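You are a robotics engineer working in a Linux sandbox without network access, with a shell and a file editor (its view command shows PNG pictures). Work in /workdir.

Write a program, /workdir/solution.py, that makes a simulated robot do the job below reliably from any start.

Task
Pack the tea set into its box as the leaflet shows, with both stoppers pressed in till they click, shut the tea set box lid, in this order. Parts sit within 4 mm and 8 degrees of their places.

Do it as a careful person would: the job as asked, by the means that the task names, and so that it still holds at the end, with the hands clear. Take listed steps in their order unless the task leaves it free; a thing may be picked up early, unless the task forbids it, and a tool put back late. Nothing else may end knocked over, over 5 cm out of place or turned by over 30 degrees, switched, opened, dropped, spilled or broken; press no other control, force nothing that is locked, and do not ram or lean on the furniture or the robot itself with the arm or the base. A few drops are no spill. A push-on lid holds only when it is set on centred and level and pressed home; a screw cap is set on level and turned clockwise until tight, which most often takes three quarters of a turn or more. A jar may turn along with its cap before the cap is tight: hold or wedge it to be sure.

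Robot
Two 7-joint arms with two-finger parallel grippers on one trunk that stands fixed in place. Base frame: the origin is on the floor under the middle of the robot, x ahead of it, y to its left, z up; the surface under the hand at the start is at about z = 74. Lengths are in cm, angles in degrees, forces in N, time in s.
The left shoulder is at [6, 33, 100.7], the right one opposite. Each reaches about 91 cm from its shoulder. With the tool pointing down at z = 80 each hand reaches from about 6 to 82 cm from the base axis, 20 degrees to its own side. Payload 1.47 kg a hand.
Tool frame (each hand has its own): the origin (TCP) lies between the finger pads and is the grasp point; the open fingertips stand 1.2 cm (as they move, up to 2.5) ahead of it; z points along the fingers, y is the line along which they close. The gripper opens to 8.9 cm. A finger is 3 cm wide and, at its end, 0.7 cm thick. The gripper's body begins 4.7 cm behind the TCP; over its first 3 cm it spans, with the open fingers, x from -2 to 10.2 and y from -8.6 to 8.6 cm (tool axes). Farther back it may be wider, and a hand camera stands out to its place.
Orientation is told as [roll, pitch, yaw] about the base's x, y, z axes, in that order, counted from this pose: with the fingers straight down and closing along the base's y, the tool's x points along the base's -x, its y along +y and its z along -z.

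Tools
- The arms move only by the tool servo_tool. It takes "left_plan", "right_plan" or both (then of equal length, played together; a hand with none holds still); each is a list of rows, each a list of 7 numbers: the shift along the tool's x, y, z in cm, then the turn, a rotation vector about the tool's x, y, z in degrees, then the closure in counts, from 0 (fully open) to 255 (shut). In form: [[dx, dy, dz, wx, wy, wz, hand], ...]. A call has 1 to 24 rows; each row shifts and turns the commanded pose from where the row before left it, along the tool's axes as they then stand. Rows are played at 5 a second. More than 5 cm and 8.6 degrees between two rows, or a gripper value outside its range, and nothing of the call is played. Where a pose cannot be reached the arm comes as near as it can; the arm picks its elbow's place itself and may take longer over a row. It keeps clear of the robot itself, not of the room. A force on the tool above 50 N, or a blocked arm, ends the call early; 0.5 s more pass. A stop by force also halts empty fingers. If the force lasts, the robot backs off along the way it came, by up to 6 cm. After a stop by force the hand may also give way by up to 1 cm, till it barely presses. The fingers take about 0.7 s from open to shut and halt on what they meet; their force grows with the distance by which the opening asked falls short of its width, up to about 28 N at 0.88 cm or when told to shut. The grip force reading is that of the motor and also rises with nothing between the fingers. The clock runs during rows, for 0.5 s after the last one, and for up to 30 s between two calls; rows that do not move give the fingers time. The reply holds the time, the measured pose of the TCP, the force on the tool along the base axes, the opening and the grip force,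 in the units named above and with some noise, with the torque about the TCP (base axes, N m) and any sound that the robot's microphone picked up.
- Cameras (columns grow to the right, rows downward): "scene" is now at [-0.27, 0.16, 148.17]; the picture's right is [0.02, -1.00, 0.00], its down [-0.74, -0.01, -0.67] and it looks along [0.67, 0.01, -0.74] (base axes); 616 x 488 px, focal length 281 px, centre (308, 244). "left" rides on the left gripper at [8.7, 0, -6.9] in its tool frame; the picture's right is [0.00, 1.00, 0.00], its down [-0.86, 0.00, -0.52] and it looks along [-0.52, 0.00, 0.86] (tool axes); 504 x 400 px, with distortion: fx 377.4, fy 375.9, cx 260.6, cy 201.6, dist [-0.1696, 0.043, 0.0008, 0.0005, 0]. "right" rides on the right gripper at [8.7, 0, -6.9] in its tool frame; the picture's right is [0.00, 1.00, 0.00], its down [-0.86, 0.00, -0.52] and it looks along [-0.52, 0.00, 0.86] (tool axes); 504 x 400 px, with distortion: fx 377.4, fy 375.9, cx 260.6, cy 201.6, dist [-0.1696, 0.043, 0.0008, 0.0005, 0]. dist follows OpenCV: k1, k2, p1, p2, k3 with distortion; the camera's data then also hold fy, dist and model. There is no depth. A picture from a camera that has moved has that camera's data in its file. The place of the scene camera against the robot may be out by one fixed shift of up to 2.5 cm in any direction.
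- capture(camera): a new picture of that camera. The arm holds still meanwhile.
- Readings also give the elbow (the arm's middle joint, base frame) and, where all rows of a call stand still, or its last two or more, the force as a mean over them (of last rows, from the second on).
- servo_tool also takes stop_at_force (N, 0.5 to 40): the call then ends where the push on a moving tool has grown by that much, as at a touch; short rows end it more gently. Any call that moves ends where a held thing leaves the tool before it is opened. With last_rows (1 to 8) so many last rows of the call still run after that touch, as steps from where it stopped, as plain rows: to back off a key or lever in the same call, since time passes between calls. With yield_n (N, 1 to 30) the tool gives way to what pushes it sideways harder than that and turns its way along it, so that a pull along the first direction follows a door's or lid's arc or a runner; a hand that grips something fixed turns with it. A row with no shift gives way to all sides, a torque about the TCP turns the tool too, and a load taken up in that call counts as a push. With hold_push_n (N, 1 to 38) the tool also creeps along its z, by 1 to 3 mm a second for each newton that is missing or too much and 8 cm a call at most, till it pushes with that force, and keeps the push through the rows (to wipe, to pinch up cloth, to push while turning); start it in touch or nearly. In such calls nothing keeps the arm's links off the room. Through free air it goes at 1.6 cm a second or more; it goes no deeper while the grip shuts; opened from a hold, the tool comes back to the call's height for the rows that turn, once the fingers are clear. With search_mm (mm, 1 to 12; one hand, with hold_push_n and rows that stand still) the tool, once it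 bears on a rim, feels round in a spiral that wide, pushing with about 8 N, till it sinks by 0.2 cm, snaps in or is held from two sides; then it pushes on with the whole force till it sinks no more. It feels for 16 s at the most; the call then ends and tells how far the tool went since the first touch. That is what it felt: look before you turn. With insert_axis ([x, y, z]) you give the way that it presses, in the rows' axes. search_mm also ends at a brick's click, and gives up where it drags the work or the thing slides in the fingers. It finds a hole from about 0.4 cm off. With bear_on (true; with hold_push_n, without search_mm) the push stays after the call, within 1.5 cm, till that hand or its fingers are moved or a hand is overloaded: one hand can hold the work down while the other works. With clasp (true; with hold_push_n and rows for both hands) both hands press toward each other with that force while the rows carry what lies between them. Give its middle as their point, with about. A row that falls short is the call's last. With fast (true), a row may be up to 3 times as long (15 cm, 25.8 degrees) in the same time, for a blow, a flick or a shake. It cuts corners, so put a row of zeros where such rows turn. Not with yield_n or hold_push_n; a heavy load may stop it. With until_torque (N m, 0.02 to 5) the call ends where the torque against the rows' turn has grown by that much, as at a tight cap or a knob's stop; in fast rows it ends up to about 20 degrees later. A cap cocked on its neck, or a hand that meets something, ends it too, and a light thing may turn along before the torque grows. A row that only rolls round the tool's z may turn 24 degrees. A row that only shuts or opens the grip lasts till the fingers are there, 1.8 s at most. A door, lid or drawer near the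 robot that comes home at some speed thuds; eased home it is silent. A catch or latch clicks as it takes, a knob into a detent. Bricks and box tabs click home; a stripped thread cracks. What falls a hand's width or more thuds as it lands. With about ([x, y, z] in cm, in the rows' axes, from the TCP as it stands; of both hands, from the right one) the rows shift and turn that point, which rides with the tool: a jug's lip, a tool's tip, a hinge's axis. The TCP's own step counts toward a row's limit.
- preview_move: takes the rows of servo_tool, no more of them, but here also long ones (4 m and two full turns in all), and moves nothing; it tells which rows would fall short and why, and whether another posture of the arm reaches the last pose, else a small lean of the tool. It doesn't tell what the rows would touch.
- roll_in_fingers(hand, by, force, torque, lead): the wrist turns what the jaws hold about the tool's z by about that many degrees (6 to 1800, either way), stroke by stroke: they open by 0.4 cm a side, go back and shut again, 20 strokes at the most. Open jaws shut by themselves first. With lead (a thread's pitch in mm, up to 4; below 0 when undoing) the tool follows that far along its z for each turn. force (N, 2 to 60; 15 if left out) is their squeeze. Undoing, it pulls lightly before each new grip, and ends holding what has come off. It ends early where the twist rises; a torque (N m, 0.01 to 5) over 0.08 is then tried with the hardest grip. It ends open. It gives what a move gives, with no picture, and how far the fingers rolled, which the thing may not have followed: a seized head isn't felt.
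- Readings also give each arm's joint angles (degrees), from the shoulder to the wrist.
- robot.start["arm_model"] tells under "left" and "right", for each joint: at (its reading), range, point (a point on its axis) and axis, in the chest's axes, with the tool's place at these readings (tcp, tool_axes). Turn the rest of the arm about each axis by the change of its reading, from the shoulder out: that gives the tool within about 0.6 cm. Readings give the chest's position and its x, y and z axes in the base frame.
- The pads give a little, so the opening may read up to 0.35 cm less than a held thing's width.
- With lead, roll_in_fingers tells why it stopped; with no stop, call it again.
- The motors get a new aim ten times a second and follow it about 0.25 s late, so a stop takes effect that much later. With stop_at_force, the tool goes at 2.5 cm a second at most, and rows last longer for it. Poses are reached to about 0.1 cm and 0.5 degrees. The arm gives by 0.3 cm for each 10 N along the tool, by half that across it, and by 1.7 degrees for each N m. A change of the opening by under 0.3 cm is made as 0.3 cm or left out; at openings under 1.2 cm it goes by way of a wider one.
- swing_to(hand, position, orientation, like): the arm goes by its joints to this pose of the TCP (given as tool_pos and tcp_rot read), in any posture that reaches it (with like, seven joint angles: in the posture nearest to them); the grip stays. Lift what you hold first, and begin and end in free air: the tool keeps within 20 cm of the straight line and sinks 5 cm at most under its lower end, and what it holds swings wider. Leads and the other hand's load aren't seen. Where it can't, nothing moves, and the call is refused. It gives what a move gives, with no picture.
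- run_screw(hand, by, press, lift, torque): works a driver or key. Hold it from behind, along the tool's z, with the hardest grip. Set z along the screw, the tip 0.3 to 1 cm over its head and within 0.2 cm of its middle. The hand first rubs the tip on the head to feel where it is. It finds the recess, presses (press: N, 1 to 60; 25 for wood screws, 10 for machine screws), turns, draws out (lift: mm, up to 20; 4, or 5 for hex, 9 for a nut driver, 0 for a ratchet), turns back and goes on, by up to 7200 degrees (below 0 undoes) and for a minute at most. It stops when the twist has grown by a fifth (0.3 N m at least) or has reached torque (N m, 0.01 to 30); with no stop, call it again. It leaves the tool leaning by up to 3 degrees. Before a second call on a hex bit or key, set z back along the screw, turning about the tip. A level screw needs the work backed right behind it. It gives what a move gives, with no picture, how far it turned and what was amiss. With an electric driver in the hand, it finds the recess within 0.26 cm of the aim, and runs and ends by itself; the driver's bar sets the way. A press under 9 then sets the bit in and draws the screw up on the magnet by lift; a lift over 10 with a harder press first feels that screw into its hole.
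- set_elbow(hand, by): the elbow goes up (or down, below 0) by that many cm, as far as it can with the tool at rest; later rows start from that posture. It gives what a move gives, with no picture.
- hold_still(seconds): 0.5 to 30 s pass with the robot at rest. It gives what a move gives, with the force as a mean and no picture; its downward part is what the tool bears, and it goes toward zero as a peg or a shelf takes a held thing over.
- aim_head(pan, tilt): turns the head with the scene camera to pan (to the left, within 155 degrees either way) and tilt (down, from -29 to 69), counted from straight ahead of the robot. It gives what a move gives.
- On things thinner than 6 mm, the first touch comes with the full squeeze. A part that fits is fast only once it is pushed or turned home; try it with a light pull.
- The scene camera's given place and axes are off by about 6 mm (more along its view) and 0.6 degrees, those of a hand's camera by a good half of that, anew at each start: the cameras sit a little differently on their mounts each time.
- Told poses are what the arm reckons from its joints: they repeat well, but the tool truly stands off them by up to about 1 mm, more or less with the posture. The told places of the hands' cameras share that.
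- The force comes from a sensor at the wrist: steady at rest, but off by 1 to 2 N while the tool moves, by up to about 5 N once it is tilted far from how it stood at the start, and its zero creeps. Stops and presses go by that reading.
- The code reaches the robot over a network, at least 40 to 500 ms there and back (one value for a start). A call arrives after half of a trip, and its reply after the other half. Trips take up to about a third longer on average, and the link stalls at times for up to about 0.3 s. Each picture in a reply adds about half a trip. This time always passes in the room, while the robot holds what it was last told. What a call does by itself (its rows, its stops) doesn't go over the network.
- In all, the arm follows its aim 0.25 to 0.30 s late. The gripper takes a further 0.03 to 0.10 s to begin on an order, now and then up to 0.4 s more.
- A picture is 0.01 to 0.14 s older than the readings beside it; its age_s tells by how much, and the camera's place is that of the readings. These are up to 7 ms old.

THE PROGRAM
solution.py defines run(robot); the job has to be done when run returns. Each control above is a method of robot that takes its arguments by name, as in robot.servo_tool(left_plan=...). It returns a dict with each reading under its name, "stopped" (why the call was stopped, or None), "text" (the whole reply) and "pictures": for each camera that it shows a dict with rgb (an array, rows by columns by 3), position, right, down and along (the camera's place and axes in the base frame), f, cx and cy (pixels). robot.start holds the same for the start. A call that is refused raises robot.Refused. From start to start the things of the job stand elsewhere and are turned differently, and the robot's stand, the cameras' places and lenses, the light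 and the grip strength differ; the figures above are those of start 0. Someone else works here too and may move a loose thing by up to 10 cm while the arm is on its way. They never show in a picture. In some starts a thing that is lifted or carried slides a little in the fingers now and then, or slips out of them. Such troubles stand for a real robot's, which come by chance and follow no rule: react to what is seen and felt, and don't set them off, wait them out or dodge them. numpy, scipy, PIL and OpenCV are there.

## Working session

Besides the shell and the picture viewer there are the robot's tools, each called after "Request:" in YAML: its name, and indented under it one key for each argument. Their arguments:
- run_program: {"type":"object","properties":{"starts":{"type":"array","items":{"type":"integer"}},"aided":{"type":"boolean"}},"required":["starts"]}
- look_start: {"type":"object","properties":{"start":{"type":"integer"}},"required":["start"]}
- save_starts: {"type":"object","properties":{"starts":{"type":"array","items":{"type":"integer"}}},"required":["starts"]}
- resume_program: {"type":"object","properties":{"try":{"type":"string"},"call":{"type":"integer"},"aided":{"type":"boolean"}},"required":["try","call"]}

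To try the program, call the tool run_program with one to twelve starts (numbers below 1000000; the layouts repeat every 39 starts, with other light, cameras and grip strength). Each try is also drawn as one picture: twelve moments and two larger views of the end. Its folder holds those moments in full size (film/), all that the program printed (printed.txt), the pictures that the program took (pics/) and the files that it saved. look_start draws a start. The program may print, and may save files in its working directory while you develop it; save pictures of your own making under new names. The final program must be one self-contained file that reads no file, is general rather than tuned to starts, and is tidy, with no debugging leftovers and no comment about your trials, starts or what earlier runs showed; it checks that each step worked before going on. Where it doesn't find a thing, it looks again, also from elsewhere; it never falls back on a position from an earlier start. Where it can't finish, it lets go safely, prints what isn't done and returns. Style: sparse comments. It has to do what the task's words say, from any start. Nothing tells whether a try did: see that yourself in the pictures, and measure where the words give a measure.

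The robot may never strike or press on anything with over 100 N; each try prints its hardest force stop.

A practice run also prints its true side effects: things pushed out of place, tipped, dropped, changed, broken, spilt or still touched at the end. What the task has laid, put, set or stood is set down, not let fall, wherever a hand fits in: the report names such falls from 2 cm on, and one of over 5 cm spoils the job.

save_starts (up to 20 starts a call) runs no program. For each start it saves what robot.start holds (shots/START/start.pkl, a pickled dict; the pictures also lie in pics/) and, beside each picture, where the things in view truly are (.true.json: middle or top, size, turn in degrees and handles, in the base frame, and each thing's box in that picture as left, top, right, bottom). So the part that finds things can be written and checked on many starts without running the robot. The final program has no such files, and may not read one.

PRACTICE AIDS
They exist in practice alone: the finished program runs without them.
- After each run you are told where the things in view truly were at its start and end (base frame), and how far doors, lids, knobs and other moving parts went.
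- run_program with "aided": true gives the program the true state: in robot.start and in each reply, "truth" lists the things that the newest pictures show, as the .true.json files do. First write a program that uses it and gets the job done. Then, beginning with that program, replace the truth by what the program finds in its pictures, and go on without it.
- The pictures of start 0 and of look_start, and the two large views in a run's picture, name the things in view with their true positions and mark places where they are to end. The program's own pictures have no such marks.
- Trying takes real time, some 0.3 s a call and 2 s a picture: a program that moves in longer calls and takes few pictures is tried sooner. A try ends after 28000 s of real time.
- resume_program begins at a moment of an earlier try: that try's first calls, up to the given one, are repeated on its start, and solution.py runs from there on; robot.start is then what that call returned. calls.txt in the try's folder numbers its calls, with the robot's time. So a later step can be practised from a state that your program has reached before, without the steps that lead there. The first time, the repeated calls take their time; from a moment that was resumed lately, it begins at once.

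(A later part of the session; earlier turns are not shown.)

```bash
cd /workdir/dev; ./py fa.py table 04 05 2>&1 | awk '{ if ($0 ~ /true/) print }' > fa_old.txt; cat > c42.py <<'EOF'
from ed import *
cut(E, """        if self.on_table(point):
            bodies""", """        cells = point + grid(across, across, np.arange(-0.5""", """        across, starts = np.arange(-3, 3.1, 0.5), []
        if self.on_table(point):
            for turns in (leanings(kind, [lean]) for lean in (0, 180, *SIDE_RESTS.get(kind, []))):
                height = -apply(turns[0], kind.body - UP * kind.height / 2)[:, 2].min()
                starts += placings(views, kind, turns, point + grid(across, across, [height]))
            return max(any_way_up(views, kind, starts, (1, 1, 0, 0, 0, 15), (0.8, 0.5, 0.3, 0.15)), key=lambda one: one[1])
""")
EOF
python3 c42.py; cd ..; sh dev/build.sh; cd dev; ./py fa.py table 04 05 2>&1 | awk '{ if ($0 ~ /true/) print }' > fa_new.txt; paste -d'\n' fa_old.txt fa_new.txt | cut -c1-130 | awk 'NR%2==1{a=$0} NR%2==0{sub(/.*new/,"",$0); print a " ||" $0}' | sed 's/old [0-9.\/]* //; s/_start/_/' 
```

```text
11 045_50 70 pitcher new 0.07/96 z 76.9 true lean 0 off [1.8 0.8 0.3] 0.2s || 0.91/0 z 76.6 true lean 0 off [-0.  0.  0.] 0.4s
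14 045_50 121 pitcher new 0.03/96 z 76.9 true lean 0 off [-1.9 -1.1  0.3] 0.2s || 1.01/0 z 76.6 true lean 0 off [ 0. -0.  0.] 0.4s
18 046_6 39 pot new 0.97/0 z 76.4 true lean 0 off [-0.2 -0.7 -0. ] 0.0s || 0.99/0 z 76.4 true lean 0 off [-0.2 -0.7 -0. ] 0.1s
19 047_5 31 pot new 0.93/0 z 76.4 true lean 0 off [ 0.  -0.7 -0. ] 0.0s || 0.94/0 z 76.4 true lean 0 off [ 0.  -0.7 -0. ] 0.1s
20 047_53 63 tea pet new 1.13/0 z 75.2 true lean 0 off [-0.1 -0.2 -0.2] 0.3s || 1.18/0 z 75.2 true lean 0 off [-0.1 -0.2 -0.2] 0.4s
26 050_149 35 pot new 1.03/0 z 76.4 true lean 0 off [ 0.1 -0.8 -0. ] 0.0s || 1.03/0 z 76.4 true lean 0 off [ 0.1 -0.8 -0. ] 0.1s
27 050_151 48 pitcher new 1.00/0 z 76.6 true lean 0 off [-0.  -0.1  0. ] 0.2s || 1.00/0 z 76.6 true lean 0 off [-0.  -0.1  0. ] 0.4s
28 051_155 35 pot new 0.90/0 z 76.4 true lean 0 off [ 0.4 -0.4 -0. ] 0.0s || 0.91/0 z 76.4 true lean 0 off [ 0.4 -0.4 -0. ] 0.1s
29 051_155 40 pot new 1.03/0 z 76.4 true lean 0 off [ 0.4 -0.4 -0. ] 0.0s || 1.04/0 z 76.4 true lean 0 off [ 0.4 -0.4 -0. ] 0.1s
30 051_155 45 pot new 0.92/0 z 76.4 true lean 0 off [ 0.4 -0.5 -0. ] 0.0s || 0.93/0 z 76.4 true lean 0 off [ 0.4 -0.5 -0. ] 0.1s
37 052_165 37 pot new 0.92/0 z 76.4 true lean 0 off [-0.4 -0.6 -0. ] 0.0s || 0.92/0 z 76.4 true lean 0 off [-0.4 -0.6 -0. ] 0.1s
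44 053_172 36 pot new 0.05/0 z 76.4 true lean 0 off [-2.5 -5.  -0. ] 0.0s || 0.15/0 z 76.4 true lean 0 off [-0.5 -1.6 -0. ] 0.1s
56 055_182 34 pitcher new 0.61/96 z 76.9 true lean 95 off [-0.1 -0.1  0.1] 0.3s || 0.60/96 z 76.9 true lean 95 off [-0.1 -0.1  0.1] 0.4s
57 055_182 38 pitcher new 1.09/0 z 76.6 true lean 0 off [0. 0. 0.] 0.2s || 1.06/0 z 76.6 true lean 0 off [0. 0. 0.] 0.4s
58 055_182 88 tea pet new 1.07/0 z 75.2 true lean 0 off [-0.2 -0.  -0.2] 0.2s || 1.05/0 z 75.2 true lean 0 off [-0.2 -0.  -0.2] 0.4s
59 055_183 82 cup new 1.26/0 z 75.5 true lean 0 off [-0. -0. -0.] 0.0s || 1.27/0 z 75.5 true lean 0 off [-0.  0. -0.] 0.1s
60 055_184 64 cup new 1.37/0 z 75.5 true lean 0 off [ 0.1  0.1 -0. ] 0.0s || 1.37/0 z 75.5 true lean 0 off [ 0.1  0.1 -0. ] 0.1s
66 055_187 53 strainer new 1.24/0 z 75.2 true lean 0 off [ 0.  -0.1  0. ] 0.0s || 1.25/0 z 75.2 true lean 0 off [ 0.  -0.1  0. ] 0.1s
67 056_173 9 white caddy new 1.07/0 z 76.5 true lean 0 off [-0.  0.  0.] 0.2s || 1.09/0 z 76.5 true lean 0 off [-0.  0.  0.] 0.4s
72 058_194 24 black caddy new 0.20/90 z 76.8 true lean 90 off [0.1 1.4 0.1] 0.2s || 0.54/90 z 76.8 true lean 90 off [0.1 0.1 0.1] 0.4s
81 058_198 26 black caddy new 0.94/0 z 76.5 true lean 0 off [0.1 0.2 0. ] 0.3s || 0.95/0 z 76.5 true lean 0 off [0.1 0.2 0. ] 0.4s
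82 058_200 42 strainer new 1.21/0 z 75.2 true lean 0 off [-0.   0.1  0. ] 0.0s || 1.16/0 z 75.2 true lean 0 off [-0.   0.1  0. ] 0.1s
```

```bash
cd /workdir/dev; ./py fa.py table 02 03 04 05 2>&1 > fa_all.txt; python3 - <<'EOF'
import re
for l in open('/workdir/dev/fa_all.txt'):
    m=re.search(r'old (\S+)/(\d+) new (\S+)/(\d+)',l)
    if not m: continue
    t=re.search(r'true lean (\d+)',l)
    if (not t and float(m[3])>0.2) or (t and (int(t[1])>5 or abs(int(t[1])-int(m[4]))>10 or float(m[3])<0.5)): print(l.strip())
EOF
wc -l fa_all.txt
```

```text
0 038_start69 5 pitcher old 0.46/96 new 0.45/96 z 76.9 true lean 95 off [0.1 0.1 0.1] 0.4s
15 045_start50 76 pitcher old 0.32/180 new 0.30/180 z 76.6 None 0.4s
19 045_start50 130 pitcher old 0.04/96 new 0.26/180 z 76.6 None 0.4s
27 048_start141 130 black stopper old 0.06/90 new 0.28/47 z 75.7 None 0.6s
46 053_start172 36 pot old 0.07/180 new 0.15/0 z 76.4 true lean 0 off [-0.5 -1.6 -0. ] 0.1s
53 053_start174 43 black stopper old 0.71/0 new 0.76/0 z 75.1 None 0.6s
58 055_start182 34 pitcher old 0.59/96 new 0.60/96 z 76.9 true lean 95 off [-0.1 -0.1  0.1] 0.4s
64 055_start186 35 white stopper old 1.39/0 new 1.39/0 z 75.1 None 0.6s
72 057_start192 48 black stopper old 0.03/90 new 0.22/47 z 75.7 None 0.7s
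74 058_start194 24 black caddy old 0.19/90 new 0.54/90 z 76.8 true lean 90 off [0.1 0.1 0.1] 0.4s
85 fa_all.txt
```

```bash
cd /workdir/dev; cat > c43.py <<'EOF'
from ed import *
cut(G, "    def reach_for(self, part, target):", "    def inspect(self, view, part):", '''    def reach_for(self, part, target):
        """Bring a hand over the part and look at it from there. Gives the way to move it."""
        hidden = False
        for looks in range(5):
            way = self.planner.way(part, target, self.free_arms())
            if way is None:
                raise Mishap(f'no grip for the {part.kind.name}')
            hover = shifted(way.take, UP * HOVER)
            if looks and norm((way.arm.state - hover) * [1, 1, 1, 0.06, 0.06]) < 1.5:
                break
            self.travel(way.arm, hover, part.gape)
            if hidden or looks == 4:
                break
            view = self.look(way.arm)
            hidden = self.world.on_table(part.at) and likeness(view, part.kind, part.pose)[1] < 0.7
            if not hidden:
                self.inspect(view, part)
            if hidden or not (looks or part.turn_seen):
                self.inspect(self.close_up(part.at + UP * part.kind.height, 17, [view] * (part.kind is PITCHER)), part)
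        return way

''')
cut(G, """        for _ in range(4):
            for other, tried in self.examined:""", """            self.examined.append((kind, point))""", """        sightings = (norm(points[:, None] - points) < 2.5).sum(1)
        for _ in range(4):
            tried = sum((norm(points - place) < 3 for other, place in self.examined if other is kind), 0 * sightings)
            if (tried > 1).all():
                break
            cost = norm(points - near) / 12 - np.log(sightings) + 2.5 * tried + 99 * (tried > 1)
            point, views = points[cost.argmin()], []
""")
EOF
python3 c43.py; cd ..; sh dev/build.sh; grep -n "def examine" -A32 src/g_job.py; cat src/b_arm.py
```

```text
682:    def examine(self, kind, near):
683-        """Look from several sides at what could be a fallen part. Gives whether it was found."""
684-        world = self.world
685-        points = np.reshape(world.strays(self.recent, kind), (-1, 3))
686-        sightings = (norm(points[:, None] - points) < 2.5).sum(1)
687-        for _ in range(4):
688-            tried = sum((norm(points - place) < 3 for other, place in self.examined if other is kind), 0 * sightings)
689-            if (tried > 1).all():
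690-                break
691-            cost = norm(points - near) / 12 - np.log(sightings) + 2.5 * tried + 99 * (tried > 1)
692-            point, views = points[cost.argmin()], []
693-            self.examined.append((kind, point))
694-            with suppress(Mishap):
695-                for _ in range(3):
696-                    views.append(self.close_up(point + 2 * UP, 21, views))
697-            pose, match = world.fit_fallen(views, kind, point) if views else (None, 0)
698-            if match > 0.33:
699-                for place in (world.seat_pose(seat)[:3, 3] for seat in world.empty_seats() if seat.kind is kind):
700-                    if lean_of(pose) < 12 and norm((place - pose[:3, 3])[:2]) < 0.7:
701-                        pose = frame(place, yaw_of(pose))
702-                part = Part(kind, pose, {kind: 1e3}, 1.0)
703-                world.parts = [other for other in world.parts if other.seat or not within(other.at, [part])] + [part]
704-                world.note(views[0])
705-                return True
706-        return False
707-
708-    def attempt(self, step, *arguments, **options):
709-        """Whether the step went through. If not, the hands are emptied."""
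710-        try:
711-            step(*arguments, **options)
712-        except Exception as mishap:
713-            print(f'Setback: {mishap}')
714-            for arm in self.arms:


# ---------------------------------------------------------------- the arms

CAMERA = np.array([[0, -0.856, -0.517, 8.7], [1, 0, 0, 0], [0, -0.517, 0.856, -6.9], [0, 0, 0, 1]])


def tip_ahead(opening):
    return float(np.interp(opening, [0, 1.88, 3.68, 5.4, 7.2, OPEN], [2.45, 2.52, 2.45, 2.21, 1.8, 1.21]))


def finger_balls(opening):
    """Balls (x, y, z, radius) that fill both fingers, in the tool frame."""
    y, tip = opening / 2, tip_ahead(opening)
    elbow = np.array([np.interp(opening, [0, 3.7, OPEN], [4.0, 5.6, 7.4]), tip - 7.6])
    knuckle = np.array([y + 1.2, tip - 4.7])
    balls = [(x, y + 0.35, tip - h, 0.38) for x in (-1.25, 0, 1.25) for h in (0.35, 1.3, 2.4, 3.6)]
    balls += [(x, y + 0.85, tip - h, 0.42) for x in (-0.5, 0.5) for h in (1.25, 2.2, 3.2)]
    balls += [(x, *knuckle, 1.0) for x in (-0.6, 0.6)]
    balls += [(0, *(knuckle + elbow) / 2, 1.5), (0, *elbow, 1.7)]
    return np.r_[balls, np.multiply(balls, [1, -1, 1, 1])]


BODY_BALLS = np.array([(0.2, y, -7.2, 3.1) for y in (-2.6, 0, 2.6)] +
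                      [(0, y, z, 4.0) for y in (-1.4, 1.4) for z in (-10.5, -13.5)] +
                      [(0, 0, z, 4.9) for z in (-17, -21, -25)] +
                      [(-4.6, 0, -9.3, 2.4), (-4.6, 0, -11.2, 2.4), (9.2, 0, -8.5, 2.5), (6.3, 0, -10.5, 1.6)])


class Chain:
    """Kinematics of one arm, solved for the posture with the elbow up."""

    def __init__(self, start, side):
        model = start['arm_model'][side]
        chest = frame(start['chest position'])
        chest[:3, :3] = np.transpose(start['chest axes'])
        self.rest, self.range = np.radians(model['at']), np.radians(model['range'])
        self.points = apply(chest, model['point'])
        self.axes = np.array(model['axis']) @ chest[:3, :3].T
        self.axes /= norm(self.axes)[:, None]
        self.cross = np.array([np.cross(np.eye(3), a) for a in self.axes])
        self.tcp = apply(chest, model['tcp'])
        self.tool = Rotation.from_matrix(chest[:3, :3] @ np.transpose(model['tool_axes'])).as_matrix()
        self.shoulder = self.points[0]

    def forward(self, q):
        turn = (q - self.rest)[..., None, None]
        steps = np.eye(3) + np.sin(turn) * self.cross + (1 - np.cos(turn)) * (self.cross @ self.cross)
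        R, t = np.tile(np.eye(3), (len(q), 1, 1)), np.zeros((len(q), 3))
        points, axes = np.empty((2, len(q), 7, 3))
        for i in range(7):
            points[:, i], axes[:, i] = R @ self.points[i] + t, R @ self.axes[i]
            R = R @ steps[:, i]
            t = points[:, i] - R @ self.points[i]
        return R @ self.tcp + t, R @ self.tool, points, axes

    def azimuth(self, states):
        wrist = backed_off(states, 24.7)[..., :3] - self.shoulder
        return np.degrees(np.arctan2(wrist[..., 1], np.maximum(wrist[..., 0], 3)))

    def unwound(self, states):
        """The same states, with the heading that the last joint can reach without a full turn."""
        states, azimuth = np.array(states, float), self.azimuth(states)
        states[..., 3] = azimuth + wrap(states[..., 3] - azimuth)
        return states

    def guess(self, states, T):
        upper, fore, offset = 29.77, 35.12, 7.6
        azimuth = self.azimuth(states)
        wrist = T[:, :3, 3] - 24.7 * T[:, :3, 2] - self.shoulder
        lean = np.arctan2(T[:, 0, 2] * cos(azimuth) + T[:, 1, 2] * sin(azimuth), -T[:, 2, 2])
        out, up = norm(wrist[:, :2]) - offset * np.cos(lean), wrist[:, 2] - offset * np.sin(lean)
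        d = np.clip(np.hypot(out, up), 14, 64)
        q = np.zeros((len(T), 7))
        q[:, 0] = np.radians(azimuth) * self.axes[0, 2]
        q[:, 1] = np.arctan2(out, up) - np.arccos((upper**2 + d**2 - fore**2) / (2 * upper * d)) - 0.177
        q[:, 3] = np.pi + 0.4 - np.arccos((upper**2 + fore**2 - d**2) / (2 * upper * fore))
        q[:, 5] = np.pi - lean - q[:, 1] - q[:, 3]
        q[:, 6] = np.radians(azimuth - states[:, 3]) * np.sign(self.axes[6] @ self.tool[:, 2])
        return q

    def solve(self, states):
        """Joint angles for the states, and whether each is well within the arm's range."""
        T = tool_frame(states)
        q = self.guess(states, T)
        for _ in range(10):
            tcp, R, points, axes = self.forward(q)
            error = np.c_[(T[:, :3, 3] - tcp) / 30,
                          Rotation.from_matrix(T[:, :3, :3] @ R.transpose(0, 2, 1)).as_rotvec()]
            if np.abs(error).max() < 1e-3:
                break
            J = np.concatenate([np.cross(axes, tcp[:, None] - points) / 30, axes], 2)
            J[:, 2] = 0
            step = np.linalg.solve(J @ J.transpose(0, 2, 1) + 5e-4 * np.eye(7), J @ error[..., None])[..., 0]
            q += step * np.minimum(1, 0.5 / (np.abs(step).max(1, keepdims=True) + 1e-9))
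        inside = (q > self.range[:, 0] + 0.12) & (q < self.range[:, 1] - 0.12)
        return q, (norm(error) < 0.005) & inside.all(1) & (q[:, 3] > 0.62) & (q[:, 5] > 0.2)

    def balls(self, q):
        """Balls along the upper arm, forearm and wrist."""
        points = self.forward(q)[2]
        share = np.linspace(0, 1, 8)[:, None]
        centres = np.concatenate([points[:, None, 1] + share[3:] * (points[:, None, 3] - points[:, None, 1]),
                                  points[:, None, 3] + share[1:] * (points[:, None, 5] - points[:, None, 3])], 1)
        return centres, np.full(centres.shape[1], 6.5)

    def sweep(self, a, b):
        """Joint angles and tool poses on a swing from one (joints, pose) to another."""
        count = 2 + int(norm((b[0] - a[0]) * [70, 70, 50, 55, 30, 30, 14]) / 1.5)
        share = np.linspace(0, 1, count)[:, None]
        q = a[0] + share * (b[0] - a[0])
        tcp, R = self.forward(q)[:2]
        poses = np.tile(np.eye(4), (count, 1, 1))
        poses[:, :3, :3] = R
        poses[:, :3, 3] = tcp + (1 - share) * (a[1][:3, 3] - tcp[0]) + share * (b[1][:3, 3] - tcp[-1])
        return q, poses


class Arm:
    def __init__(self, robot, side):
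        self.robot, self.side, self.reading = robot, side, robot.start
        self.chain = Chain(robot.start, side)
        self.home = np.array([28, 48 * SIDES[side], 112, 10 * SIDES[side], 10.0])
        self.aimed, self.opening, self.load, self.trail = self.pose, OPEN, None, []
        self.sounds, self.bumped = '', False
        self.eye, self.balance, self.wide_view = np.zeros(6), np.zeros(2), None

    def read(self, name):
        return np.array(self.reading[f'{self.side}_{name}'], float)

    @property
    def pose(self):
        T = frame(self.read('tool_pos'))
        T[:3, :3] = Rotation.from_euler('xyz', self.read('tcp_rot'), degrees=True).as_matrix() @ DOWN
        return T

    @property
    def state(self):
        T = self.pose
        return self.chain.unwound([*T[:3, 3], bearing(T[:2, 1]) + 90, np.degrees(np.arctan2(T[2, 0], -T[2, 2]))])

    @property
    def posture(self):
        return np.radians(self.read('joint angles')), self.pose

    def wrench(self, about):
        """The force on the tool, and its torque about a point in N cm."""
        force = self.read('wrist_force')
        return np.array([force, 100 * self.read('moment') + np.cross(self.pose[:3, 3] - about, force)])

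    def posture_at(self, state):
        return self.chain.solve(state[None])[0][0], tool_frame(state)

    def balls(self, posture):
        """The room that the arm takes up."""
        links, radii = self.chain.balls(posture[0][None])
        hand = np.r_[BODY_BALLS, [(0, y, -2, 4) for y in (-2.5, 2.5)]]
        return np.r_[np.c_[links[0], radii + 1.5], np.c_[apply(posture[1], hand[:, :3]), hand[:, 3] + 1.5]]

    def take_in(self, reply):
        self.reading = reply
        self.sounds += ''.join(line for line in reply['text'].splitlines() if line.startswith('heard'))
        return reply['stopped']

    def heard(self, sound):
        """Whether this sound has come since the last asking."""
        sounds, self.sounds = self.sounds, ''
        return sound in sounds

    def swing(self, posture, halvings=3):
        """Move by the joints or, after a bump, gently in rows. Gives the reason if the move was stopped."""
        joints, T = posture
        steps = list(zip(*self.chain.sweep(self.posture, posture)))
        self.trail.append(self.state)
        if self.bumped or not halvings:
            stopped = self.follow([pose for _, pose in steps[1:]] + [T], stop_at_force=12)
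        else:
            try:
                stopped = self.take_in(self.robot.swing_to(
                    hand=self.side, position=T[:3, 3].tolist(), like=np.degrees(joints).tolist(),
                    orientation=Rotation.from_matrix(T[:3, :3] @ DOWN).as_euler('xyz', degrees=True).tolist()))
            except self.robot.Refused:
                return self.swing(steps[len(steps) // 2], halvings - 1) or self.swing(posture, halvings - 1)
            self.aimed = self.pose if stopped else T
        self.bumped = False
        return stopped

    def back_off(self):
        """After a bump, go a little way back toward where the swing began."""
        back, self.aimed, self.bumped = (self.trail[-1] - self.state)[:3], self.pose, True
        self.follow([frame(back * share * min(1, 4 / (norm(back) + 0.01))) @ self.pose for share in (0.3, 0.6, 1)], stop_at_force=12)

    def play(self, rows, **options):
        closure = float(np.clip(255 * (1 - self.opening / OPEN), 0, 255))
        plan = [[*map(float, row), closure] for row in rows]
        if stopped := self.take_in(self.robot.servo_tool(**{f'{self.side}_plan': plan}, **options)):
            self.aimed = self.pose
        return stopped

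    def follow(self, poses, **options):
        """Move through the poses. Gives the reason if the move was stopped."""
        for first in range(0, len(poses), 23):
            rows = []
            for goal in poses[first:first + 23]:
                row = twist(inverse(self.aimed) @ goal)
                rows.append(row / max(1, norm(row[:3]) / 4.9, norm(row[3:]) / 8.5))
                self.aimed = self.aimed @ frame(rows[-1][:3], rows[-1][3:])
            if stopped := self.play(rows + [np.zeros(6)], **options):
                return stopped
            if norm(twist(inverse(self.aimed) @ self.pose) * [1, 1, 1, 0.2, 0.2, 0.2]) > 0.6:
                self.aimed = self.pose
        return None

    def line(self, goal, step=1.0, **options):
        return self.follow(tool_frame(between(self.state, self.chain.unwound(goal), step, 4)), **options)

    def align(self, goal):
        """Come to rest exactly at the goal."""
        for _ in range(2):
            if stopped := self.line(goal):
                return stopped
            if norm(twist(inverse(self.aimed) @ self.pose) * [1, 1, 1, 0.1, 0.1, 0.1]) < 0.13:
                break
            self.play(np.zeros((1, 6)))
            self.aimed = self.pose
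        return None

    def grip(self, opening):
        if abs(opening - self.opening) > 0.01:
            self.opening = opening
            self.play(np.zeros((1, 6)))

    def let_go(self):
        self.grip(min(self.opening + SQUEEZE + LEEWAY, OPEN))
        self.load = None
        self.line(shifted(self.state, UP * HOVER))

    def holds_load(self):
        return self.load is not None and self.read('opening') > self.opening + 0.3

    def look(self):
        view = View(self.robot.capture(camera=self.side)['pictures'][self.side], self.balance)
        view.mount(self.eye)
        balls = finger_balls(float(self.read('opening')))
        view.cover_balls(apply(self.pose, balls[:, :3]), balls[:, 3] + 0.15)
        return view
```

```bash
cd /workdir/dev; ./py - <<'EOF'
from pics import *
import itertools
for f in sorted(glob.glob('/workdir/runs/05[0-8]*/pics.pkl')):
    P=pickle.load(open(f,'rb'));seq=[]
    for i,p in enumerate(P):
        for t in p['truth']:
            if t['name']=='clay tea pet': seq.append((t['centre'][2],t.get('tilt',0)))
    seq=[k for k,_ in itertools.groupby(seq)]
    if any(0<t<30 and (z<75.6 or 77.4<z<78) for z,t in seq): print(f.split('/')[-2],seq)
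    else: print('.',end='')
EOF
grep -n "reach_for ('tea pet" ../runs/058_start177/trace.txt | cut -c1-200; sh tr.sh 058_start177 250 264 200
```

```text
................051_start161 [(75.4, 0), (81.7, 1), (77.7, 7)]
051_start162 [(75.4, 0), (81.6, 0), (77.8, 8), (77.7, 8)]
051_start163 [(75.4, 0), (81.6, 1), (77.7, 7), (77.6, 0)]
.................053_start178 [(75.4, 0), (81.6, 1), (77.7, 8)]
...........057_start188 [(75.4, 0), (81.6, 1), (77.7, 7)]
..057_start191 [(75.4, 0), (81.6, 1), (77.7, 7)]
..058_start177 [(75.4, 0), (81.6, 0), (77.8, 10), (77.8, 9), (77.7, 7)]
.058_start192 [(75.4, 0), (81.7, 1), (77.7, 7), (77.6, 0)]
....058_start198 [(75.4, 0), (81.6, 1), (77.7, 7), (77.6, 0)]
..437:  ## reach_for ('tea pet', array([33.09, 33.07, 74.  ]), 25, 'left', array([33.09, 33.07, 77.46,  9.67,  0.  ]), array([ 45.55,  19.42,  79.66, -12.84,   0.  ]), np.float64(0.3), ('true', [-0.24, 
250 425 l pack>take>line 8 [33.1 33.1 77.49] [-0.1 0.2 -170.4] F [0.1 0. -0.1] o 5.24 0.0 
251 426 l pack>take>grip 1 [33.1 33.1 77.5] [0. 0.2 -170.4] F [-0.1 0. -0.1] o 3.88 24.8 
252 428 l pack>take>line 5 [33.1 33.09 81.46] [0. 0.2 -170.4] F [0.1 -0.1 -0.6] o 3.88 24.9 
253 430 l carry>go>swing 0 [45.54 19.26 83.62] [0.1 0.1 167.2] F [0. 0. -0.6] o 3.88 25.2 
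254 PIC 59 left sight_load>look>look
 sight_load tea pet agree 0.59 d [-0.32 0.11 -0.19] rot [-0.05 0.28 -0.]
 <genexpr> tea pet agree 0.54 d [-0.05 -0. -0.01] rot [-0.01 -0.07 0.05]
 <genexpr> tea pet agree 0.77 d [-0.02 0.06 0.04] rot [0.05 -0.52 0.36]
 <genexpr> tea pet agree 0.66 d [0. -0.01 -0.08] rot [-0.02 -0.06 0.21]
 <genexpr> tea pet agree 0.63 d [0. -0.01 0.05] rot [0.06 0.2 1.48]
 <genexpr> tea pet agree 0.59 d [0.01 -0.01 -0.02] rot [-0.03 -0.08 0.08]
 settle box agree 0.96 d [-0.3 0.19 0.01] rot [0. 0. 0.41]
255 431 l put>align>line 4 [45.98 19.46 81.3] [0. 0.1 167.2] F [0. -0.2 -0.8] o 3.88 24.3 
256 433 l put>feel_down>line 5 [45.95 19.46 80.35] [0.1 0.1 167.2] F [0.3 -0.2 -0.6] o 3.88 25.0 
 ## feel_down (None, (0.03))
257 434 l put>press_home>line 3 [45.94 19.47 80.17] [0. 0.1 167.2] F [-0.2 -0.1 -0.2] o 3.88 24.9 STOP row 3 (left hand): the force on the tool changed by as much as was asked; the c
258 435 l release>let_go>grip 1 [45.95 19.46 80.17] [0. 0.1 167.2] F [0.1 0. -0.1] o 5.24 0.0 
259 437 l release>let_go>line 5 [45.94 19.44 84.18] [0. 0.1 167.2] F [-0.1 -0.1 -0.4] o 5.24 0.0 
260 PIC 60 left sits_well>look>look
 settle box agree 0.96 d [0.06 0.04 -0.01] rot [0. 0. 0.06]
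 measure tea pet agree 0.91 d [-0.01 0.12 0.03] rot [-0.02 0.23 0.]
261 441 l travel>go>swing 0 [44.73 19.19 86.9] [0. 0. 23.8] F [0. -0.1 -0.4] o 5.24 0.1 
262 442 l travel>go>grip 1 [44.73 19.19 86.89] [0. 0. 23.8] F [0.1 -0.1 -0.3] o 8.84 0.0 
263 PIC 61 left close_up>look>look
 settle box agree 0.97 d [-0. 0. -0.] rot [0. 0. 0.02]
 settle box agree 0.97 d [0.12 -0.17 -0.02] rot [0. 0. -0.01]
 measure tea pet agree 0.73 d [0. 0.2 0.12] rot [0.53 -0.35 -0.]
 ## sits_well ('tea pet', True, ([0. , 0.2 , 0.12, 0.52, -0.36, 2.38]), ('true', [-0.04, 0.25, 0.39], 'yaw', -2, 'tilt', 10, 'box', [-0.16, 0.01]))
264 446 l travel>go>grip 1 [44.73 19.19 86.89] [0. 0. 23.8] F [0.2 -0.3 -0.3] o 6.24 0.0 
```

```bash
cd /workdir/dev; python3 - <<'EOF'
import glob,re
for f in sorted(glob.glob('/workdir/runs/05[0-8]*/trace.txt')):
    L=open(f).read().split('\n');on=False
    for l in L:
        if "## reach_for ('tea pet'" in l:
            a=re.findall(r'array\(\[(.*?)\]\)',l);put=[float(x) for x in a[2].split(',')];sh=re.search(r'float64\((.*?)\)',l);on=True;out='tilt %d put %.2f short %s'%(put[4],put[2],sh and sh[1][:4])
        if on and 'press_home' in l:
            m=re.findall(r'\[(.*?)\]',l);out+=' z %s F %s%s'%(m[0].split()[2],m[2],' STOP'*('stopped' in l))
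        if on and "## sits_well" in l:
            on=False;m=re.search(r"array\(\[(.*?)\]\), \('true', (\[.*?\]), 'yaw', (\S+), 'tilt', (\S+),",l)
            if m: print(f.split('/')[-2][-3:],out,'meas',' '.join(m[1].replace(',','').split()[:5]),'true',m[2],'t',m[4])
EOF
```

```text
141 tilt 0 put 79.68 short 0.3 z 79.96 F -0.2 -0.4  0.  meas 0.05 0.05 -0.04 -0.07 0.05 true [0.08, -0.03, 0.14] t 0
145 tilt 0 put 79.68 short 0.3 z 80.07 F  0.1 -0.6  0.4 STOP meas -0.09 0.03 -0.02 0.31 -0.09 true [-0.08, 0.2, 0.15] t 0
146 tilt 0 put 79.69 short 0.3 z 79.97 F  0.  -0.2  0.4 STOP meas 0.11 -0.01 -0.01 -0.15 -0.03 true [0.1, -0.05, 0.18] t 0
148 tilt 0 put 79.61 short 0.3 z 79.86 F  0.1 -0.3 -0.7 meas -0. -0.05 -0.02 -0.11 -0.07 true [0.04, -0.13, 0.14] t 0
149 tilt 0 put 79.66 short 0.3 z 79.86 F -0.5 -0.5  0.  meas -0.01 -0.04 -0.04 0.16 -0.21 true [-0.1, -0.02, 0.2] t 0
150 tilt 12 put 79.95 short 0.3 z 80.15 F -0.1  0.3 -0.3 meas 0.04 0.1 0.01 -0.19 -0.07 true [0.12, 0.12, 0.12] t 0
151 tilt 0 put 79.70 short 0.3 z 79.89 F -0.7  0.2 -0.4 meas -0.04 0.06 0.01 -0.24 -0.21 true [0.02, -0.12, 0.17] t 0
152 tilt 0 put 79.70 short 0.3 z 79.94 F  0.6 -0.2 -0.7 meas -0. -0. -0.02 -0.36 0.1 true [0.03, -0.06, 0.17] t 0
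153 tilt 0 put 79.66 short 0.3 z 79.84 F  0.2  0.1 -0.3 meas -0.06 0.05 -0.04 -0.31 -0.1 true [-0.1, 0.07, 0.13] t 0
155 tilt 0 put 79.70 short 0.3 z 79.9 F -0.5 -0.4  0.5 meas -0.05 -0.15 0. -0.04 0.2 true [-0.06, -0.1, 0.14] t 0
155 tilt 0 put 79.68 short 0.3 z 79.85 F -0.5 -0.3  0.1 meas -0.06 0.04 -0.03 -0.1 -0.29 true [-0.03, 0.09, 0.17] t 0
156 tilt 0 put 79.70 short 0.3 z 79.99 F -0.7  0.2  0.5 STOP meas -0.02 0.03 -0.01 -0.39 -0.2 true [-0.03, 0.09, 0.14] t 0
157 tilt 12 put 79.94 short 0.3 z 80.15 F -0.6 -1.3 -0.2 meas 0.04 -0.05 0.03 -0.2 0.19 true [0.09, 0.18, 0.19] t 0
158 tilt 0 put 79.67 short 0.3 z 79.85 F  0.3  0.1 -0.9 meas -0.01 0.05 -0.03 -0.4 -0.11 true [-0.09, 0.08, 0.18] t 0
161 tilt 0 put 79.71 short 0.3 z 80.02 F -0.2  0.2  0.1 STOP meas 0.01 0.04 0.01 0.18 -0.12 true [0.02, 0.02, 0.25] t 7
162 tilt -12 put 79.94 short 0.3 z 80.22 F -0.3 -0.3  0.4 STOP meas -0.05 0.06 0.06 0.39 0.11 true [-0.0, 0.06, 0.38] t 8
163 tilt 0 put 79.68 short 0.3 z 80.02 F -0.3 -0.3 -0.4 STOP meas -0.04 -0.18 0.18 -0.35 2.22 true [-0.02, -0.02, 0.25] t 7
164 tilt 0 put 79.66 short 0.3 z 79.96 F  0.1 -0.1 -0.5 STOP meas 0.1 0.04 -0.01 -0.33 -0.2 true [0.13, 0.05, 0.17] t 0
159 tilt 0 put 79.70 short 0.3 z 79.96 F  0.   0.  -0.2 meas -0.04 -0.01 -0.01 0.24 0.04 true [0.04, -0.05, 0.13] t 0
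160 tilt 12 put 79.94 short 0.3 z 80.18 F  0.6 -0.4 -0.6 meas 0.02 0.05 -0. -0.22 0.05 true [0.11, 0.03, 0.17] t 0
165 tilt 0 put 79.67 short 0.3 z 80.02 F -0.1 -0.1  0.4 STOP meas -0.05 0.09 0.02 0.02 -0.23 true [-0.04, 0.17, 0.2] t 0
166 tilt 0 put 79.65 short 0.3 z 79.98 F -0.6 -0.7 -0.3 STOP meas -0.01 0.04 -0.05 -0.13 -0.08 true [-0.08, 0.11, 0.16] t 0
167 tilt 12 put 79.95 short 0.3 z 80.35 F 0.1 0.5 0.2 STOP meas -0.12 0.1 0.05 0.01 0.07 true [-0.17, -0.02, 0.14] t 0
168 tilt 0 put 79.68 short 0.3 z 79.99 F -0.4  0.6 -0.2 STOP meas -0. 0.07 -0.03 -0.39 -0.05 true [0.01, 0.11, 0.13] t 0
169 tilt 0 put 79.68 short 0.3 z 80.06 F  0.1 -0.3 -0.4 STOP meas -0. 0.09 -0.03 -0.08 0.17 true [-0.03, 0.23, 0.15] t 0
170 tilt 0 put 79.69 short 0.3 z 79.99 F -0.7 -0.9  0.1 STOP meas -0.06 0.1 0.03 -0.27 0.49 true [-0.11, 0.13, 0.16] t 0
171 tilt 0 put 79.64 short 0.3 z 79.84 F 0.3 0.  0.  meas -0.02 0.05 -0.01 -0.3 0.18 true [-0.02, 0.04, 0.17] t 0
172 tilt 0 put 79.64 short 0.3 z 79.85 F -0.3 -0.6 -0.7 meas -0. 0.08 -0.04 -0.03 -0.26 true [0.01, 0.03, 0.19] t 0
174 tilt 0 put 79.69 short 0.3 z 79.95 F -0.6  0.1 -0.8 STOP meas 0.08 -0.09 -0.03 -0.08 0.07 true [0.07, -0.18, 0.07] t 0
175 tilt 0 put 79.65 short 0.3 z 79.9 F  0.4  0.3 -0.4 meas -0.09 0.03 -0.04 0.28 -0.3 true [-0.09, 0.23, 0.18] t 0
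176 tilt 0 put 79.73 short 0.3 z 79.92 F -0.8 -1.  -0.4 meas -0.06 0.02 -0.03 0.06 -0.39 true [-0.03, 0.14, 0.14] t 0
178 tilt 0 put 79.69 short 0.3 z 80.03 F -0.9  0.   0.5 STOP meas -0.03 0.17 0.13 0.4 0.42 true [-0.02, 0.09, 0.26] t 8
179 tilt 0 put 79.67 short 0.3 z 79.88 F -0.7  0.9 -1.  STOP meas 0.01 0.05 -0.04 -0.36 0.01 true [0.09, 0.09, 0.15] t 0
180 tilt 0 put 79.66 short 0.3 z 79.95 F 0.1 0.2 0.4 STOP meas 0.02 0.03 -0.02 -0.24 0.06 true [-0.02, 0.04, 0.18] t 0
181 tilt 0 put 79.64 short 0.3 z 79.84 F -0.4  0.2 -0.2 meas 0.02 -0.01 -0.02 -0.01 -0.22 true [0.0, -0.06, 0.17] t 0
182 tilt 0 put 79.68 short 0.3 z 80.21 F -0.5  1.1 -0.1 STOP meas -0. 0.07 0.08 -0.31 -1.08 true [0.04, 0.06, -0.03] t 0
183 tilt 0 put 79.70 short 0.3 z 79.9 F -0.1 -0.4 -0.3 meas 0.02 -0. -0.04 -0.11 0.2 true [0.01, 0.08, 0.19] t 0
184 tilt 0 put 79.67 short 0.3 z 79.96 F -0.3 -0.1  0.1 STOP meas 0.06 0.08 -0.03 -0.24 -0.02 true [0.02, 0.11, 0.15] t 0
185 tilt 0 put 79.65 short 0.3 z 80.05 F -0.4  0.1  0.5 STOP meas 0.03 0.07 -0.01 -0.13 0.09 true [0.01, -0.02, 0.16] t 0
186 tilt 0 put 79.75 short 0.3 z 80.02 F  0.   0.  -0.2 STOP meas 0.02 0.07 -0. -0.12 -0.26 true [0.03, -0.04, 0.11] t 0
188 tilt 0 put 79.68 short 0.3 z 79.99 F -1.1  0.3  1.  STOP meas 0.08 0.03 0. 0.5 -0.35 true [0.0, 0.05, 0.27] t 7
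189 tilt 12 put 79.95 short 0.3 z 80.19 F  0.  -0.8 -1.3 STOP meas -0.06 0.15 0.07 0.03 0.31 true [-0.07, 0.04, 0.13] t 0
190 tilt 0 put 79.64 short 1.2 z 80.77 F -0.2  0.6 -0.3 meas -0.22 -0.03 -0.13 0.04 0.16 true [-0.39, 0.0, 0.56] t 45
190 tilt 0 put 80.87 short 0.0 z 80.86 F 0.2 0.7 0.  meas -0.18 0. 0.07 0.21 -0.36 true [0.01, 0.09, 0.56] t 46
191 tilt 0 put 79.68 short 0.3 z 79.97 F -0.3  0.2 -0.4 STOP meas -0. 0.13 0.16 0.83 0.35 true [0.02, 0.15, 0.25] t 7
192 tilt 0 put 79.69 short 0.3 z 80.03 F  0.1 -0.9 -0.7 STOP meas -0.02 0.06 -0.01 -0.34 -0.08 true [0.0, 0.08, 0.16] t 0
193 tilt 0 put 79.65 short 0.3 z 79.94 F -0.3  0.   1.2 meas -0.06 0.06 -0.02 0.01 -0.35 true [-0.08, 0.19, 0.21] t 0
177 tilt 0 put 79.66 short 0.3 z 80.17 F -0.2 -0.1 -0.2 STOP meas 0. 0.2 0.12 0.52 -0.36 true [-0.04, 0.25, 0.39] t 10
179 tilt 0 put 79.68 short 0.3 z 79.92 F -0.3  0.8 -1.1 meas 0. 0.04 -0.05 -0.39 -0.18 true [0.09, 0.1, 0.14] t 0
192 tilt 0 put 79.69 short 0.3 z 79.99 F  0.5 -0.7 -0.5 STOP meas -0.07 0.03 0.04 0.28 0.28 true [-0.1, 0.08, 0.3] t 7
195 tilt 0 put 79.65 short 0.3 z 79.87 F  0.5 -0.4  0.4 meas 0.02 0.03 -0.05 -0.04 -0.21 true [-0.04, 0.19, 0.19] t 0
196 tilt 12 put 79.94 short 0.3 z 80.12 F -0.2  0.1 -0.3 meas 0.04 -0.04 0.03 0.06 -0.2 true [0.09, 0.11, 0.16] t 0
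197 tilt 0 put 79.65 short 0.3 z 80. F  0.8 -0.3 -1.3 STOP meas -0.08 0.1 -0.01 -0.23 -0.42 true [-0.09, 0.16, 0.19] t 0
198 tilt 0 put 79.66 short 0.3 z 79.98 F  0.1  0.  -0.5 STOP meas 0.02 0.15 0.14 0.42 0.71 true [0.03, 0.03, 0.28] t 7
199 tilt 12 put 79.99 short 0.3 z 80.17 F  0.5 -0.3 -0.9 meas 0.02 0.06 -0.04 -0.11 -0. true [0.12, -0.05, 0.15] t 0
200 tilt 0 put 79.71 short 0.3 z 79.9 F -0.1  0.3  0.3 meas -0.03 0.07 -0.03 -0.28 -0.35 true [0.02, 0.07, 0.14] t 0
```

```bash
cd /workdir/dev; cat resume.py; ls; sh tr.sh 058_start177 243 250 200
```

```text
# resume.py RUN CALL [BODY.py]: solution.py that takes up the state of that moment
from replay import *
import sys,base64,zlib
run_,call=sys.argv[1],int(sys.argv[2]);pk,P=state_at(run_,call);w=pk.world
s=int(run_.split('start')[1]);st=pickle.load(open(f'/workdir/shots/{s%39}/start.pkl','rb'))
last={h:[p for p in P if p['side']==h and (p['n']<=call or 'calibrate' not in p['who'])][-1] for h in SIDES}
last={h:([p for p in P if p['side']==h and p['eye'].any()] or [last[h]])[0] for h in SIDES}
p=[q for q in P if q['n']<=call][-1]
sc=next(q for q in (pics(os.environ['BASE']) if 'BASE' in os.environ else P) if q['side']=='scene');b=find_box(View(sc['pic'],np.median(View(sc['pic']).tone[...,:2],(0,1))))[0]
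D=dict(model=st['arm_model'],world={k:getattr(w,k) for k in 'box angle standing room front left leaflet seen bare clutter'.split()},parts=p['parts'],
  arms={h:(last[h]['eye'],last[h]['balance']) for h in SIDES},head=P[min(11,len(P)-1)]['box'][:3,3]-b[:3,3])
text='''
import pickle, base64, zlib
_D = pickle.loads(zlib.decompress(base64.b64decode(%r)))
def _restore(pk):
    K = {k.name: k for k in KINDS}
    pk.world.__dict__.update(_D['world']); pk.head_error = _D['head']
    pk.world.parts = [Part(K[k], T, {K[k]: 100}, 1.0, 10, 1, None if i is None else SEATS[i]) for k, T, i in _D['parts']]
    for a in pk.arms:
        a.eye, a.balance = _D['arms'][a.side]; a.wide_view = a.look(); a.opening = OPEN if a.read('opening') > 8.7 else float(a.read('opening'))
    pk.arms[0].wide_view.covered[:] = pk.arms[1].wide_view.covered[:] = _open_cover(pk.arms[0])
def _open_cover(a):
    v = a.wide_view.but(covered=0 * a.wide_view.covered); b = finger_balls(OPEN); v.cover_balls(apply(a.pose, b[:, :3]), b[:, 3] + 0.15); return v.covered
Packer.prepare = _restore
_run1 = run
def run(robot):
    robot.start.setdefault('arm_model', _D['model'])
    %s
'''%(base64.b64encode(zlib.compress(pickle.dumps(D))),'_run1(robot)' if len(sys.argv)<4 else 'pk = Packer(robot); pk.prepare(); body(pk, pk.world, robot)')
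open('/workdir/solution.py','w').write(SRC+text+(open(sys.argv[3]).read() if len(sys.argv)>3 else '')+open('trace.py').read())
b1.py
b2.py
b3.py
b4.py
b5.py
b6.py
b7.py
b8.py
ba.py
ba2.py
body_173.py
body_ref.py
build.sh
c1.py
c10.py
c11.py
c12.py
c13.py
c14.py
c15.py
c16.py
c17.py
c18.py
c19.py
c2.py
c20.py
c21.py
c22.py
c23.py
c24.py
c25.py
c25b.py
c26.py
c27.py
c28.py
c29.py
c3.py
c30.py
c31.py
c32.py
c33.py
c34.py
c35.py
c36.py
c37.py
c38.py
c39.py
c4.py
c40.py
c41.py
c42.py
c43.py
c5.py
c6.py
c7.py
c8.py
c9.py
cal0.pkl
cam.py
close.py
col.py
crop.py
cturn.py
d1.py
d2.py
d3.py
d4.py
d5.py
d6.py
d7.py
d8.py
data.py
e1.py
e2.py
ed.py
ed1.py
ev.sh
exp_common.py
fa.py
fa_all.txt
fa_new.txt
fa_old.txt
false.png
fb.py
feat.py
feat2.py
feat3.py
fin.py
flip.py
gr.py
gr2.py
grid.py
inject.py
k0.py
kin.py
la.py
lay.py
lay2.py
lay3.py
lib0.py
load.py
lv.py
m0.png
m1.png
m2.png
m3.png
miss.png
mk.py
mkclose.py
mkexp.py
mkset.py
mock.out
mock.py
mont.py
mont2.py
ortho.py
pics.py
pit2.py
pl.py
pl2.py
pot2.py
potset.py
prof.py
prof2.py
pset.py
pt.py
pt2.py
py
q1.py
q2.py
q3.py
q4.py
replay.py
resume.py
sc.py
sc2.py
show.py
side.py
side2.py
sl.pkl
sl.py
sl2.py
st1.py
stubs.py
sumrun.py
t.py
t1.py
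t2.py
t3.py
t4.py
t69.py
tany.py
tany2.py
tbox.py
tclose.py
tclose2.py
tdet.py
tgrip.py
thead.py
tlid.py
tlid3.py
tlid4.py
tlid5.py
tlid6.py
tlip.py
tlip2.py
tload.py
tno.py
tplan.py
tpolar.py
tr.sh
trace.py
treach.py
ts2.py
tscene.py
tscoop.py
tsit.py
tt.pkl
tt.py
tt2.py
tt3.py
tturn.py
tworld.py
ty1.py
ty2.py
ty3.py
v.png
v1.py
v2.png
v_lid.png
w1.py
yaw.pkl
yawset.py
yawtest.py
243 413 r travel>go>grip 1 [45.86 5.89 87.79] [0.1 0.2 102.2] F [-0.7 -0.3 -0.5] o 8.88 0.1 
244 PIC 57 right close_up>look>look
 settle box agree 0.98 d [0. 0. 0.] rot [0. 0. -0.]
 settle box agree 0.99 d [0.07 0.06 -0.04] rot [0. 0. 0.01]
 measure scoop agree 0.99 d [0.02 0.05 -0.02] rot [-0.24 -0.61 0.38]
 measure scoop agree 0.63 d [-0.01 -0.01 -0.2] rot [-0.07 0.4 -0.66]
 measure scoop agree 0.60 d [-0.11 0.01 -0.21] rot [0.42 6.55 -0.81]
 measure scoop agree 0.52 d [0.08 -0.01 -0.1] rot [0.22 -2.57 0.67]
 measure scoop agree 0.91 d [0.04 0.04 0.07] rot [-0.48 -2.77 1.11]
 measure scoop agree 0.99 d [0.02 0.06 0.02] rot [-0.18 -1.71 0.38]
 measure scoop agree 0.95 d [0. 0.05 0.04] rot [-0.35 0.04 -0.54]
 measure scoop agree 0.97 d [-0.01 -0.03 -0.01] rot [0. -0.5 1.23]
 measure scoop agree 1.00 d [0.02 -0.04 -0.02] rot [-0.2 -0.59 0.38]
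 measure scoop agree 1.00 d [0.04 -0.04 -0.01] rot [-0.16 -0.69 -0.59]
 ## sits_well ('scoop', True, ([0.02, 0.06, -0.02, -0.2 , -0.59, 0.38]), ('true', [0.05, 0.08, -0.06], 'yaw', 0, 'tilt', 0, 'box', [-0.1, 0.14]))
245 418 r park>go>swing 0 [27.97 -47.97 112.02] [-0.3 10.1 169.8] F [-0.5 -0.3 -1.] o 8.88 0.2 
246 420 l travel>go>swing 0 [32.88 32.99 81.43] [-0.2 0.1 -171.1] F [-0.1 0. -0.3] o 4.32 0.1 
247 421 l travel>go>grip 1 [32.9 32.99 81.44] [-0.1 0.2 -171.1] F [0.1 -0.1 -0.2] o 5.24 0.1 
248 PIC 58 left look_past_fingers>look>look
 judge [('tea pet', 0.84, 1.0, [0.17, 0.12])]
 ## reach_for ('tea pet', ([33.09, 33.07, 74.]), 25, 'left', ([33.09, 33.07, 77.46, 9.67, 0.]), ([45.55, 19.42, 79.66, -12.84, 0.]), (0.3), ('true', [-0.24, -0.08, 0.18], 'yaw', 0, 'tilt', 0, 'box', [
249 423 l take>align>line 3 [33.07 33.08 80.46] [-0.1 0.2 -170.3] F [0.2 -0.3 0.1] o 5.24 0.1 
250 425 l pack>take>line 8 [33.1 33.1 77.49] [-0.1 0.2 -170.4] F [0.1 0. -0.1] o 5.24 0.0 
```

```bash
cd /workdir/dev; cat > body_pet.py <<'EOF'
def body(pk, w, robot):
    _LIMIT.update(pics=900, prints=900)
    seat = next(s for s in SEATS if s.kind is PET)
    aim0 = pk.aim; off = np.zeros(3)
    pk.aim = lambda arm, target, heading: shifted(aim0(arm, target, heading), w.box[:3, :3] @ off)
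    pk.sits_well = lambda arm, part: bool(pk.look(arm))
    trials = [(1.05, 1.45, 0.17, a) for a in (0, 90, 180, 270)] + [(1.32, 1.6, r, a) for r in (0.17, 0.28) for a in (0, 90, 180, 270)]
    for tips, contact, r, a in trials:
        PET.tips, PET.contact = tips, contact
        off[:2] = r * cos(a), r * sin(a)
        part = w.loose(PET)[0]; part.turn_weight = 5
        ok = pk.attempt(pk.pack, part, seat)
        part = w.filling(seat)
        if part:
            _print(tips, r, a, ok, _true(part)[1:6:4])
            part.seat = None; part.trust = 1.0; part.votes = {PET: 100}; part.turn_weight = 5
            PET.tips, PET.contact = 1.32, 1.6
            pk.attempt(pk.stage, part, seat)
EOF
./py resume.py 058_start177 245 body_pet.py
```

```text
(no output)
```

Request:
resume_program:
  try: "058_start177"
  call: 245
  aided: true

```text
start 177: the program ran to its end; ended at 953 s after 389 calls; force stops 0; side effects: none; picture: runs/059_start177/film.png
truly, at the start (base frame, cm): tea set box middle [46.8, 7.6, 75.8], turned -88.0 degrees; celadon pot middle [68.0, 38.8, 76.4], turned -157.0 degrees; celadon pot lid middle [49.0, 34.3, 75.4], turned 96.0 degrees; celadon pitcher middle [64.1, -17.7, 76.6], turned 35.0 degrees; celadon strainer middle [60.5, -27.2, 75.2], turned 103.0 degrees; small caddy middle [25.7, 24.1, 76.5], turned 61.0 degrees; small caddy middle [58.0, -39.8, 76.5], turned 117.0 degrees; celadon cup middle [56.4, 32.6, 75.5], turned 164.0 degrees; celadon cup middle [28.5, -4.0, 75.5], turned -64.0 degrees; celadon cup middle [44.2, -31.4, 75.5], turned -65.0 degrees; celadon cup middle [30.3, -39.2, 75.5], turned 47.0 degrees; celadon cup middle [51.3, -19.8, 75.5], turned 112.0 degrees; clay tea pet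 middle [32.9, 32.9, 75.4], turned -65.0 degrees; clay lid rest middle [42.8, -21.9, 75.3], turned 81.0 degrees; bamboo scoop middle [44.7, -40.1, 74.7], turned 16.0 degrees; caddy stopper middle [42.8, 43.2, 75.1], turned 92.0 degrees
truly, at the end (base frame, cm): tea set box middle [46.9, 7.8, 75.8], turned -88.0 degrees; celadon pot middle [52.7, 11.5, 77.2], turned -84.0 degrees; celadon pot lid middle [53.0, 10.9, 80.0], turned -88.0 degrees; celadon pitcher middle [53.1, 1.8, 77.4], turned -86.0 degrees; celadon strainer middle [53.2, 1.8, 80.2], turned 90.0 degrees; small caddy middle [52.3, 21.8, 77.3], turned 77.0 degrees; small caddy middle [53.5, -5.6, 77.3], turned 119.0 degrees; celadon cup middle [56.4, 32.6, 75.5], turned 164.0 degrees; celadon cup middle [28.5, -4.0, 75.5], turned -64.0 degrees; celadon cup middle [44.2, -31.4, 75.5], turned -65.0 degrees; celadon cup middle [30.3, -39.2, 75.5], turned 47.0 degrees; celadon cup middle [51.3, -19.8, 75.5], turned 112.0 degrees; clay tea pet middle [42.9, 35.0, 75.4], turned -88.0 degrees; clay lid rest middle [46.4, -4.2, 77.5], turned 83.0 degrees; bamboo scoop middle [45.7, 7.2, 77.5], turned 92.0 degrees; caddy stopper middle [52.3, 21.8, 80.1], turned 93.0 degrees
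1.05 0.17 0 True ([0.05, 0.14, 0.28], 7)
1.05 0.17 90 True ([-0.04, 0.35, 0.39], 12)
1.05 0.17 180 True ([-0.04, 0.26, 0.28], 8)
1.05 0.17 270 True ([0.05, 0.15, 0.17], 0)
1.32 0.17 0 True ([0.05, 0.15, 0.16], 0)
1.32 0.17 90 True ([-0.04, 0.26, 0.18], 0)
1.32 0.17 180 True ([-0.05, 0.14, 0.12], 0)
1.32 0.17 270 True ([-0.05, 0.03, 0.17], 0)
1.32 0.28 0 True ([-0.04, 0.12, 0.19], 0)
1.32 0.28 90 True ([-0.04, 0.11, 0.17], 0)
1.32 0.28 180 True ([-0.04, 0.11, 0.18], 0)
1.32 0.28 270 True ([0.06, 0.1, 0.18], 0)
calls 389 pics 72 cpu 34
```

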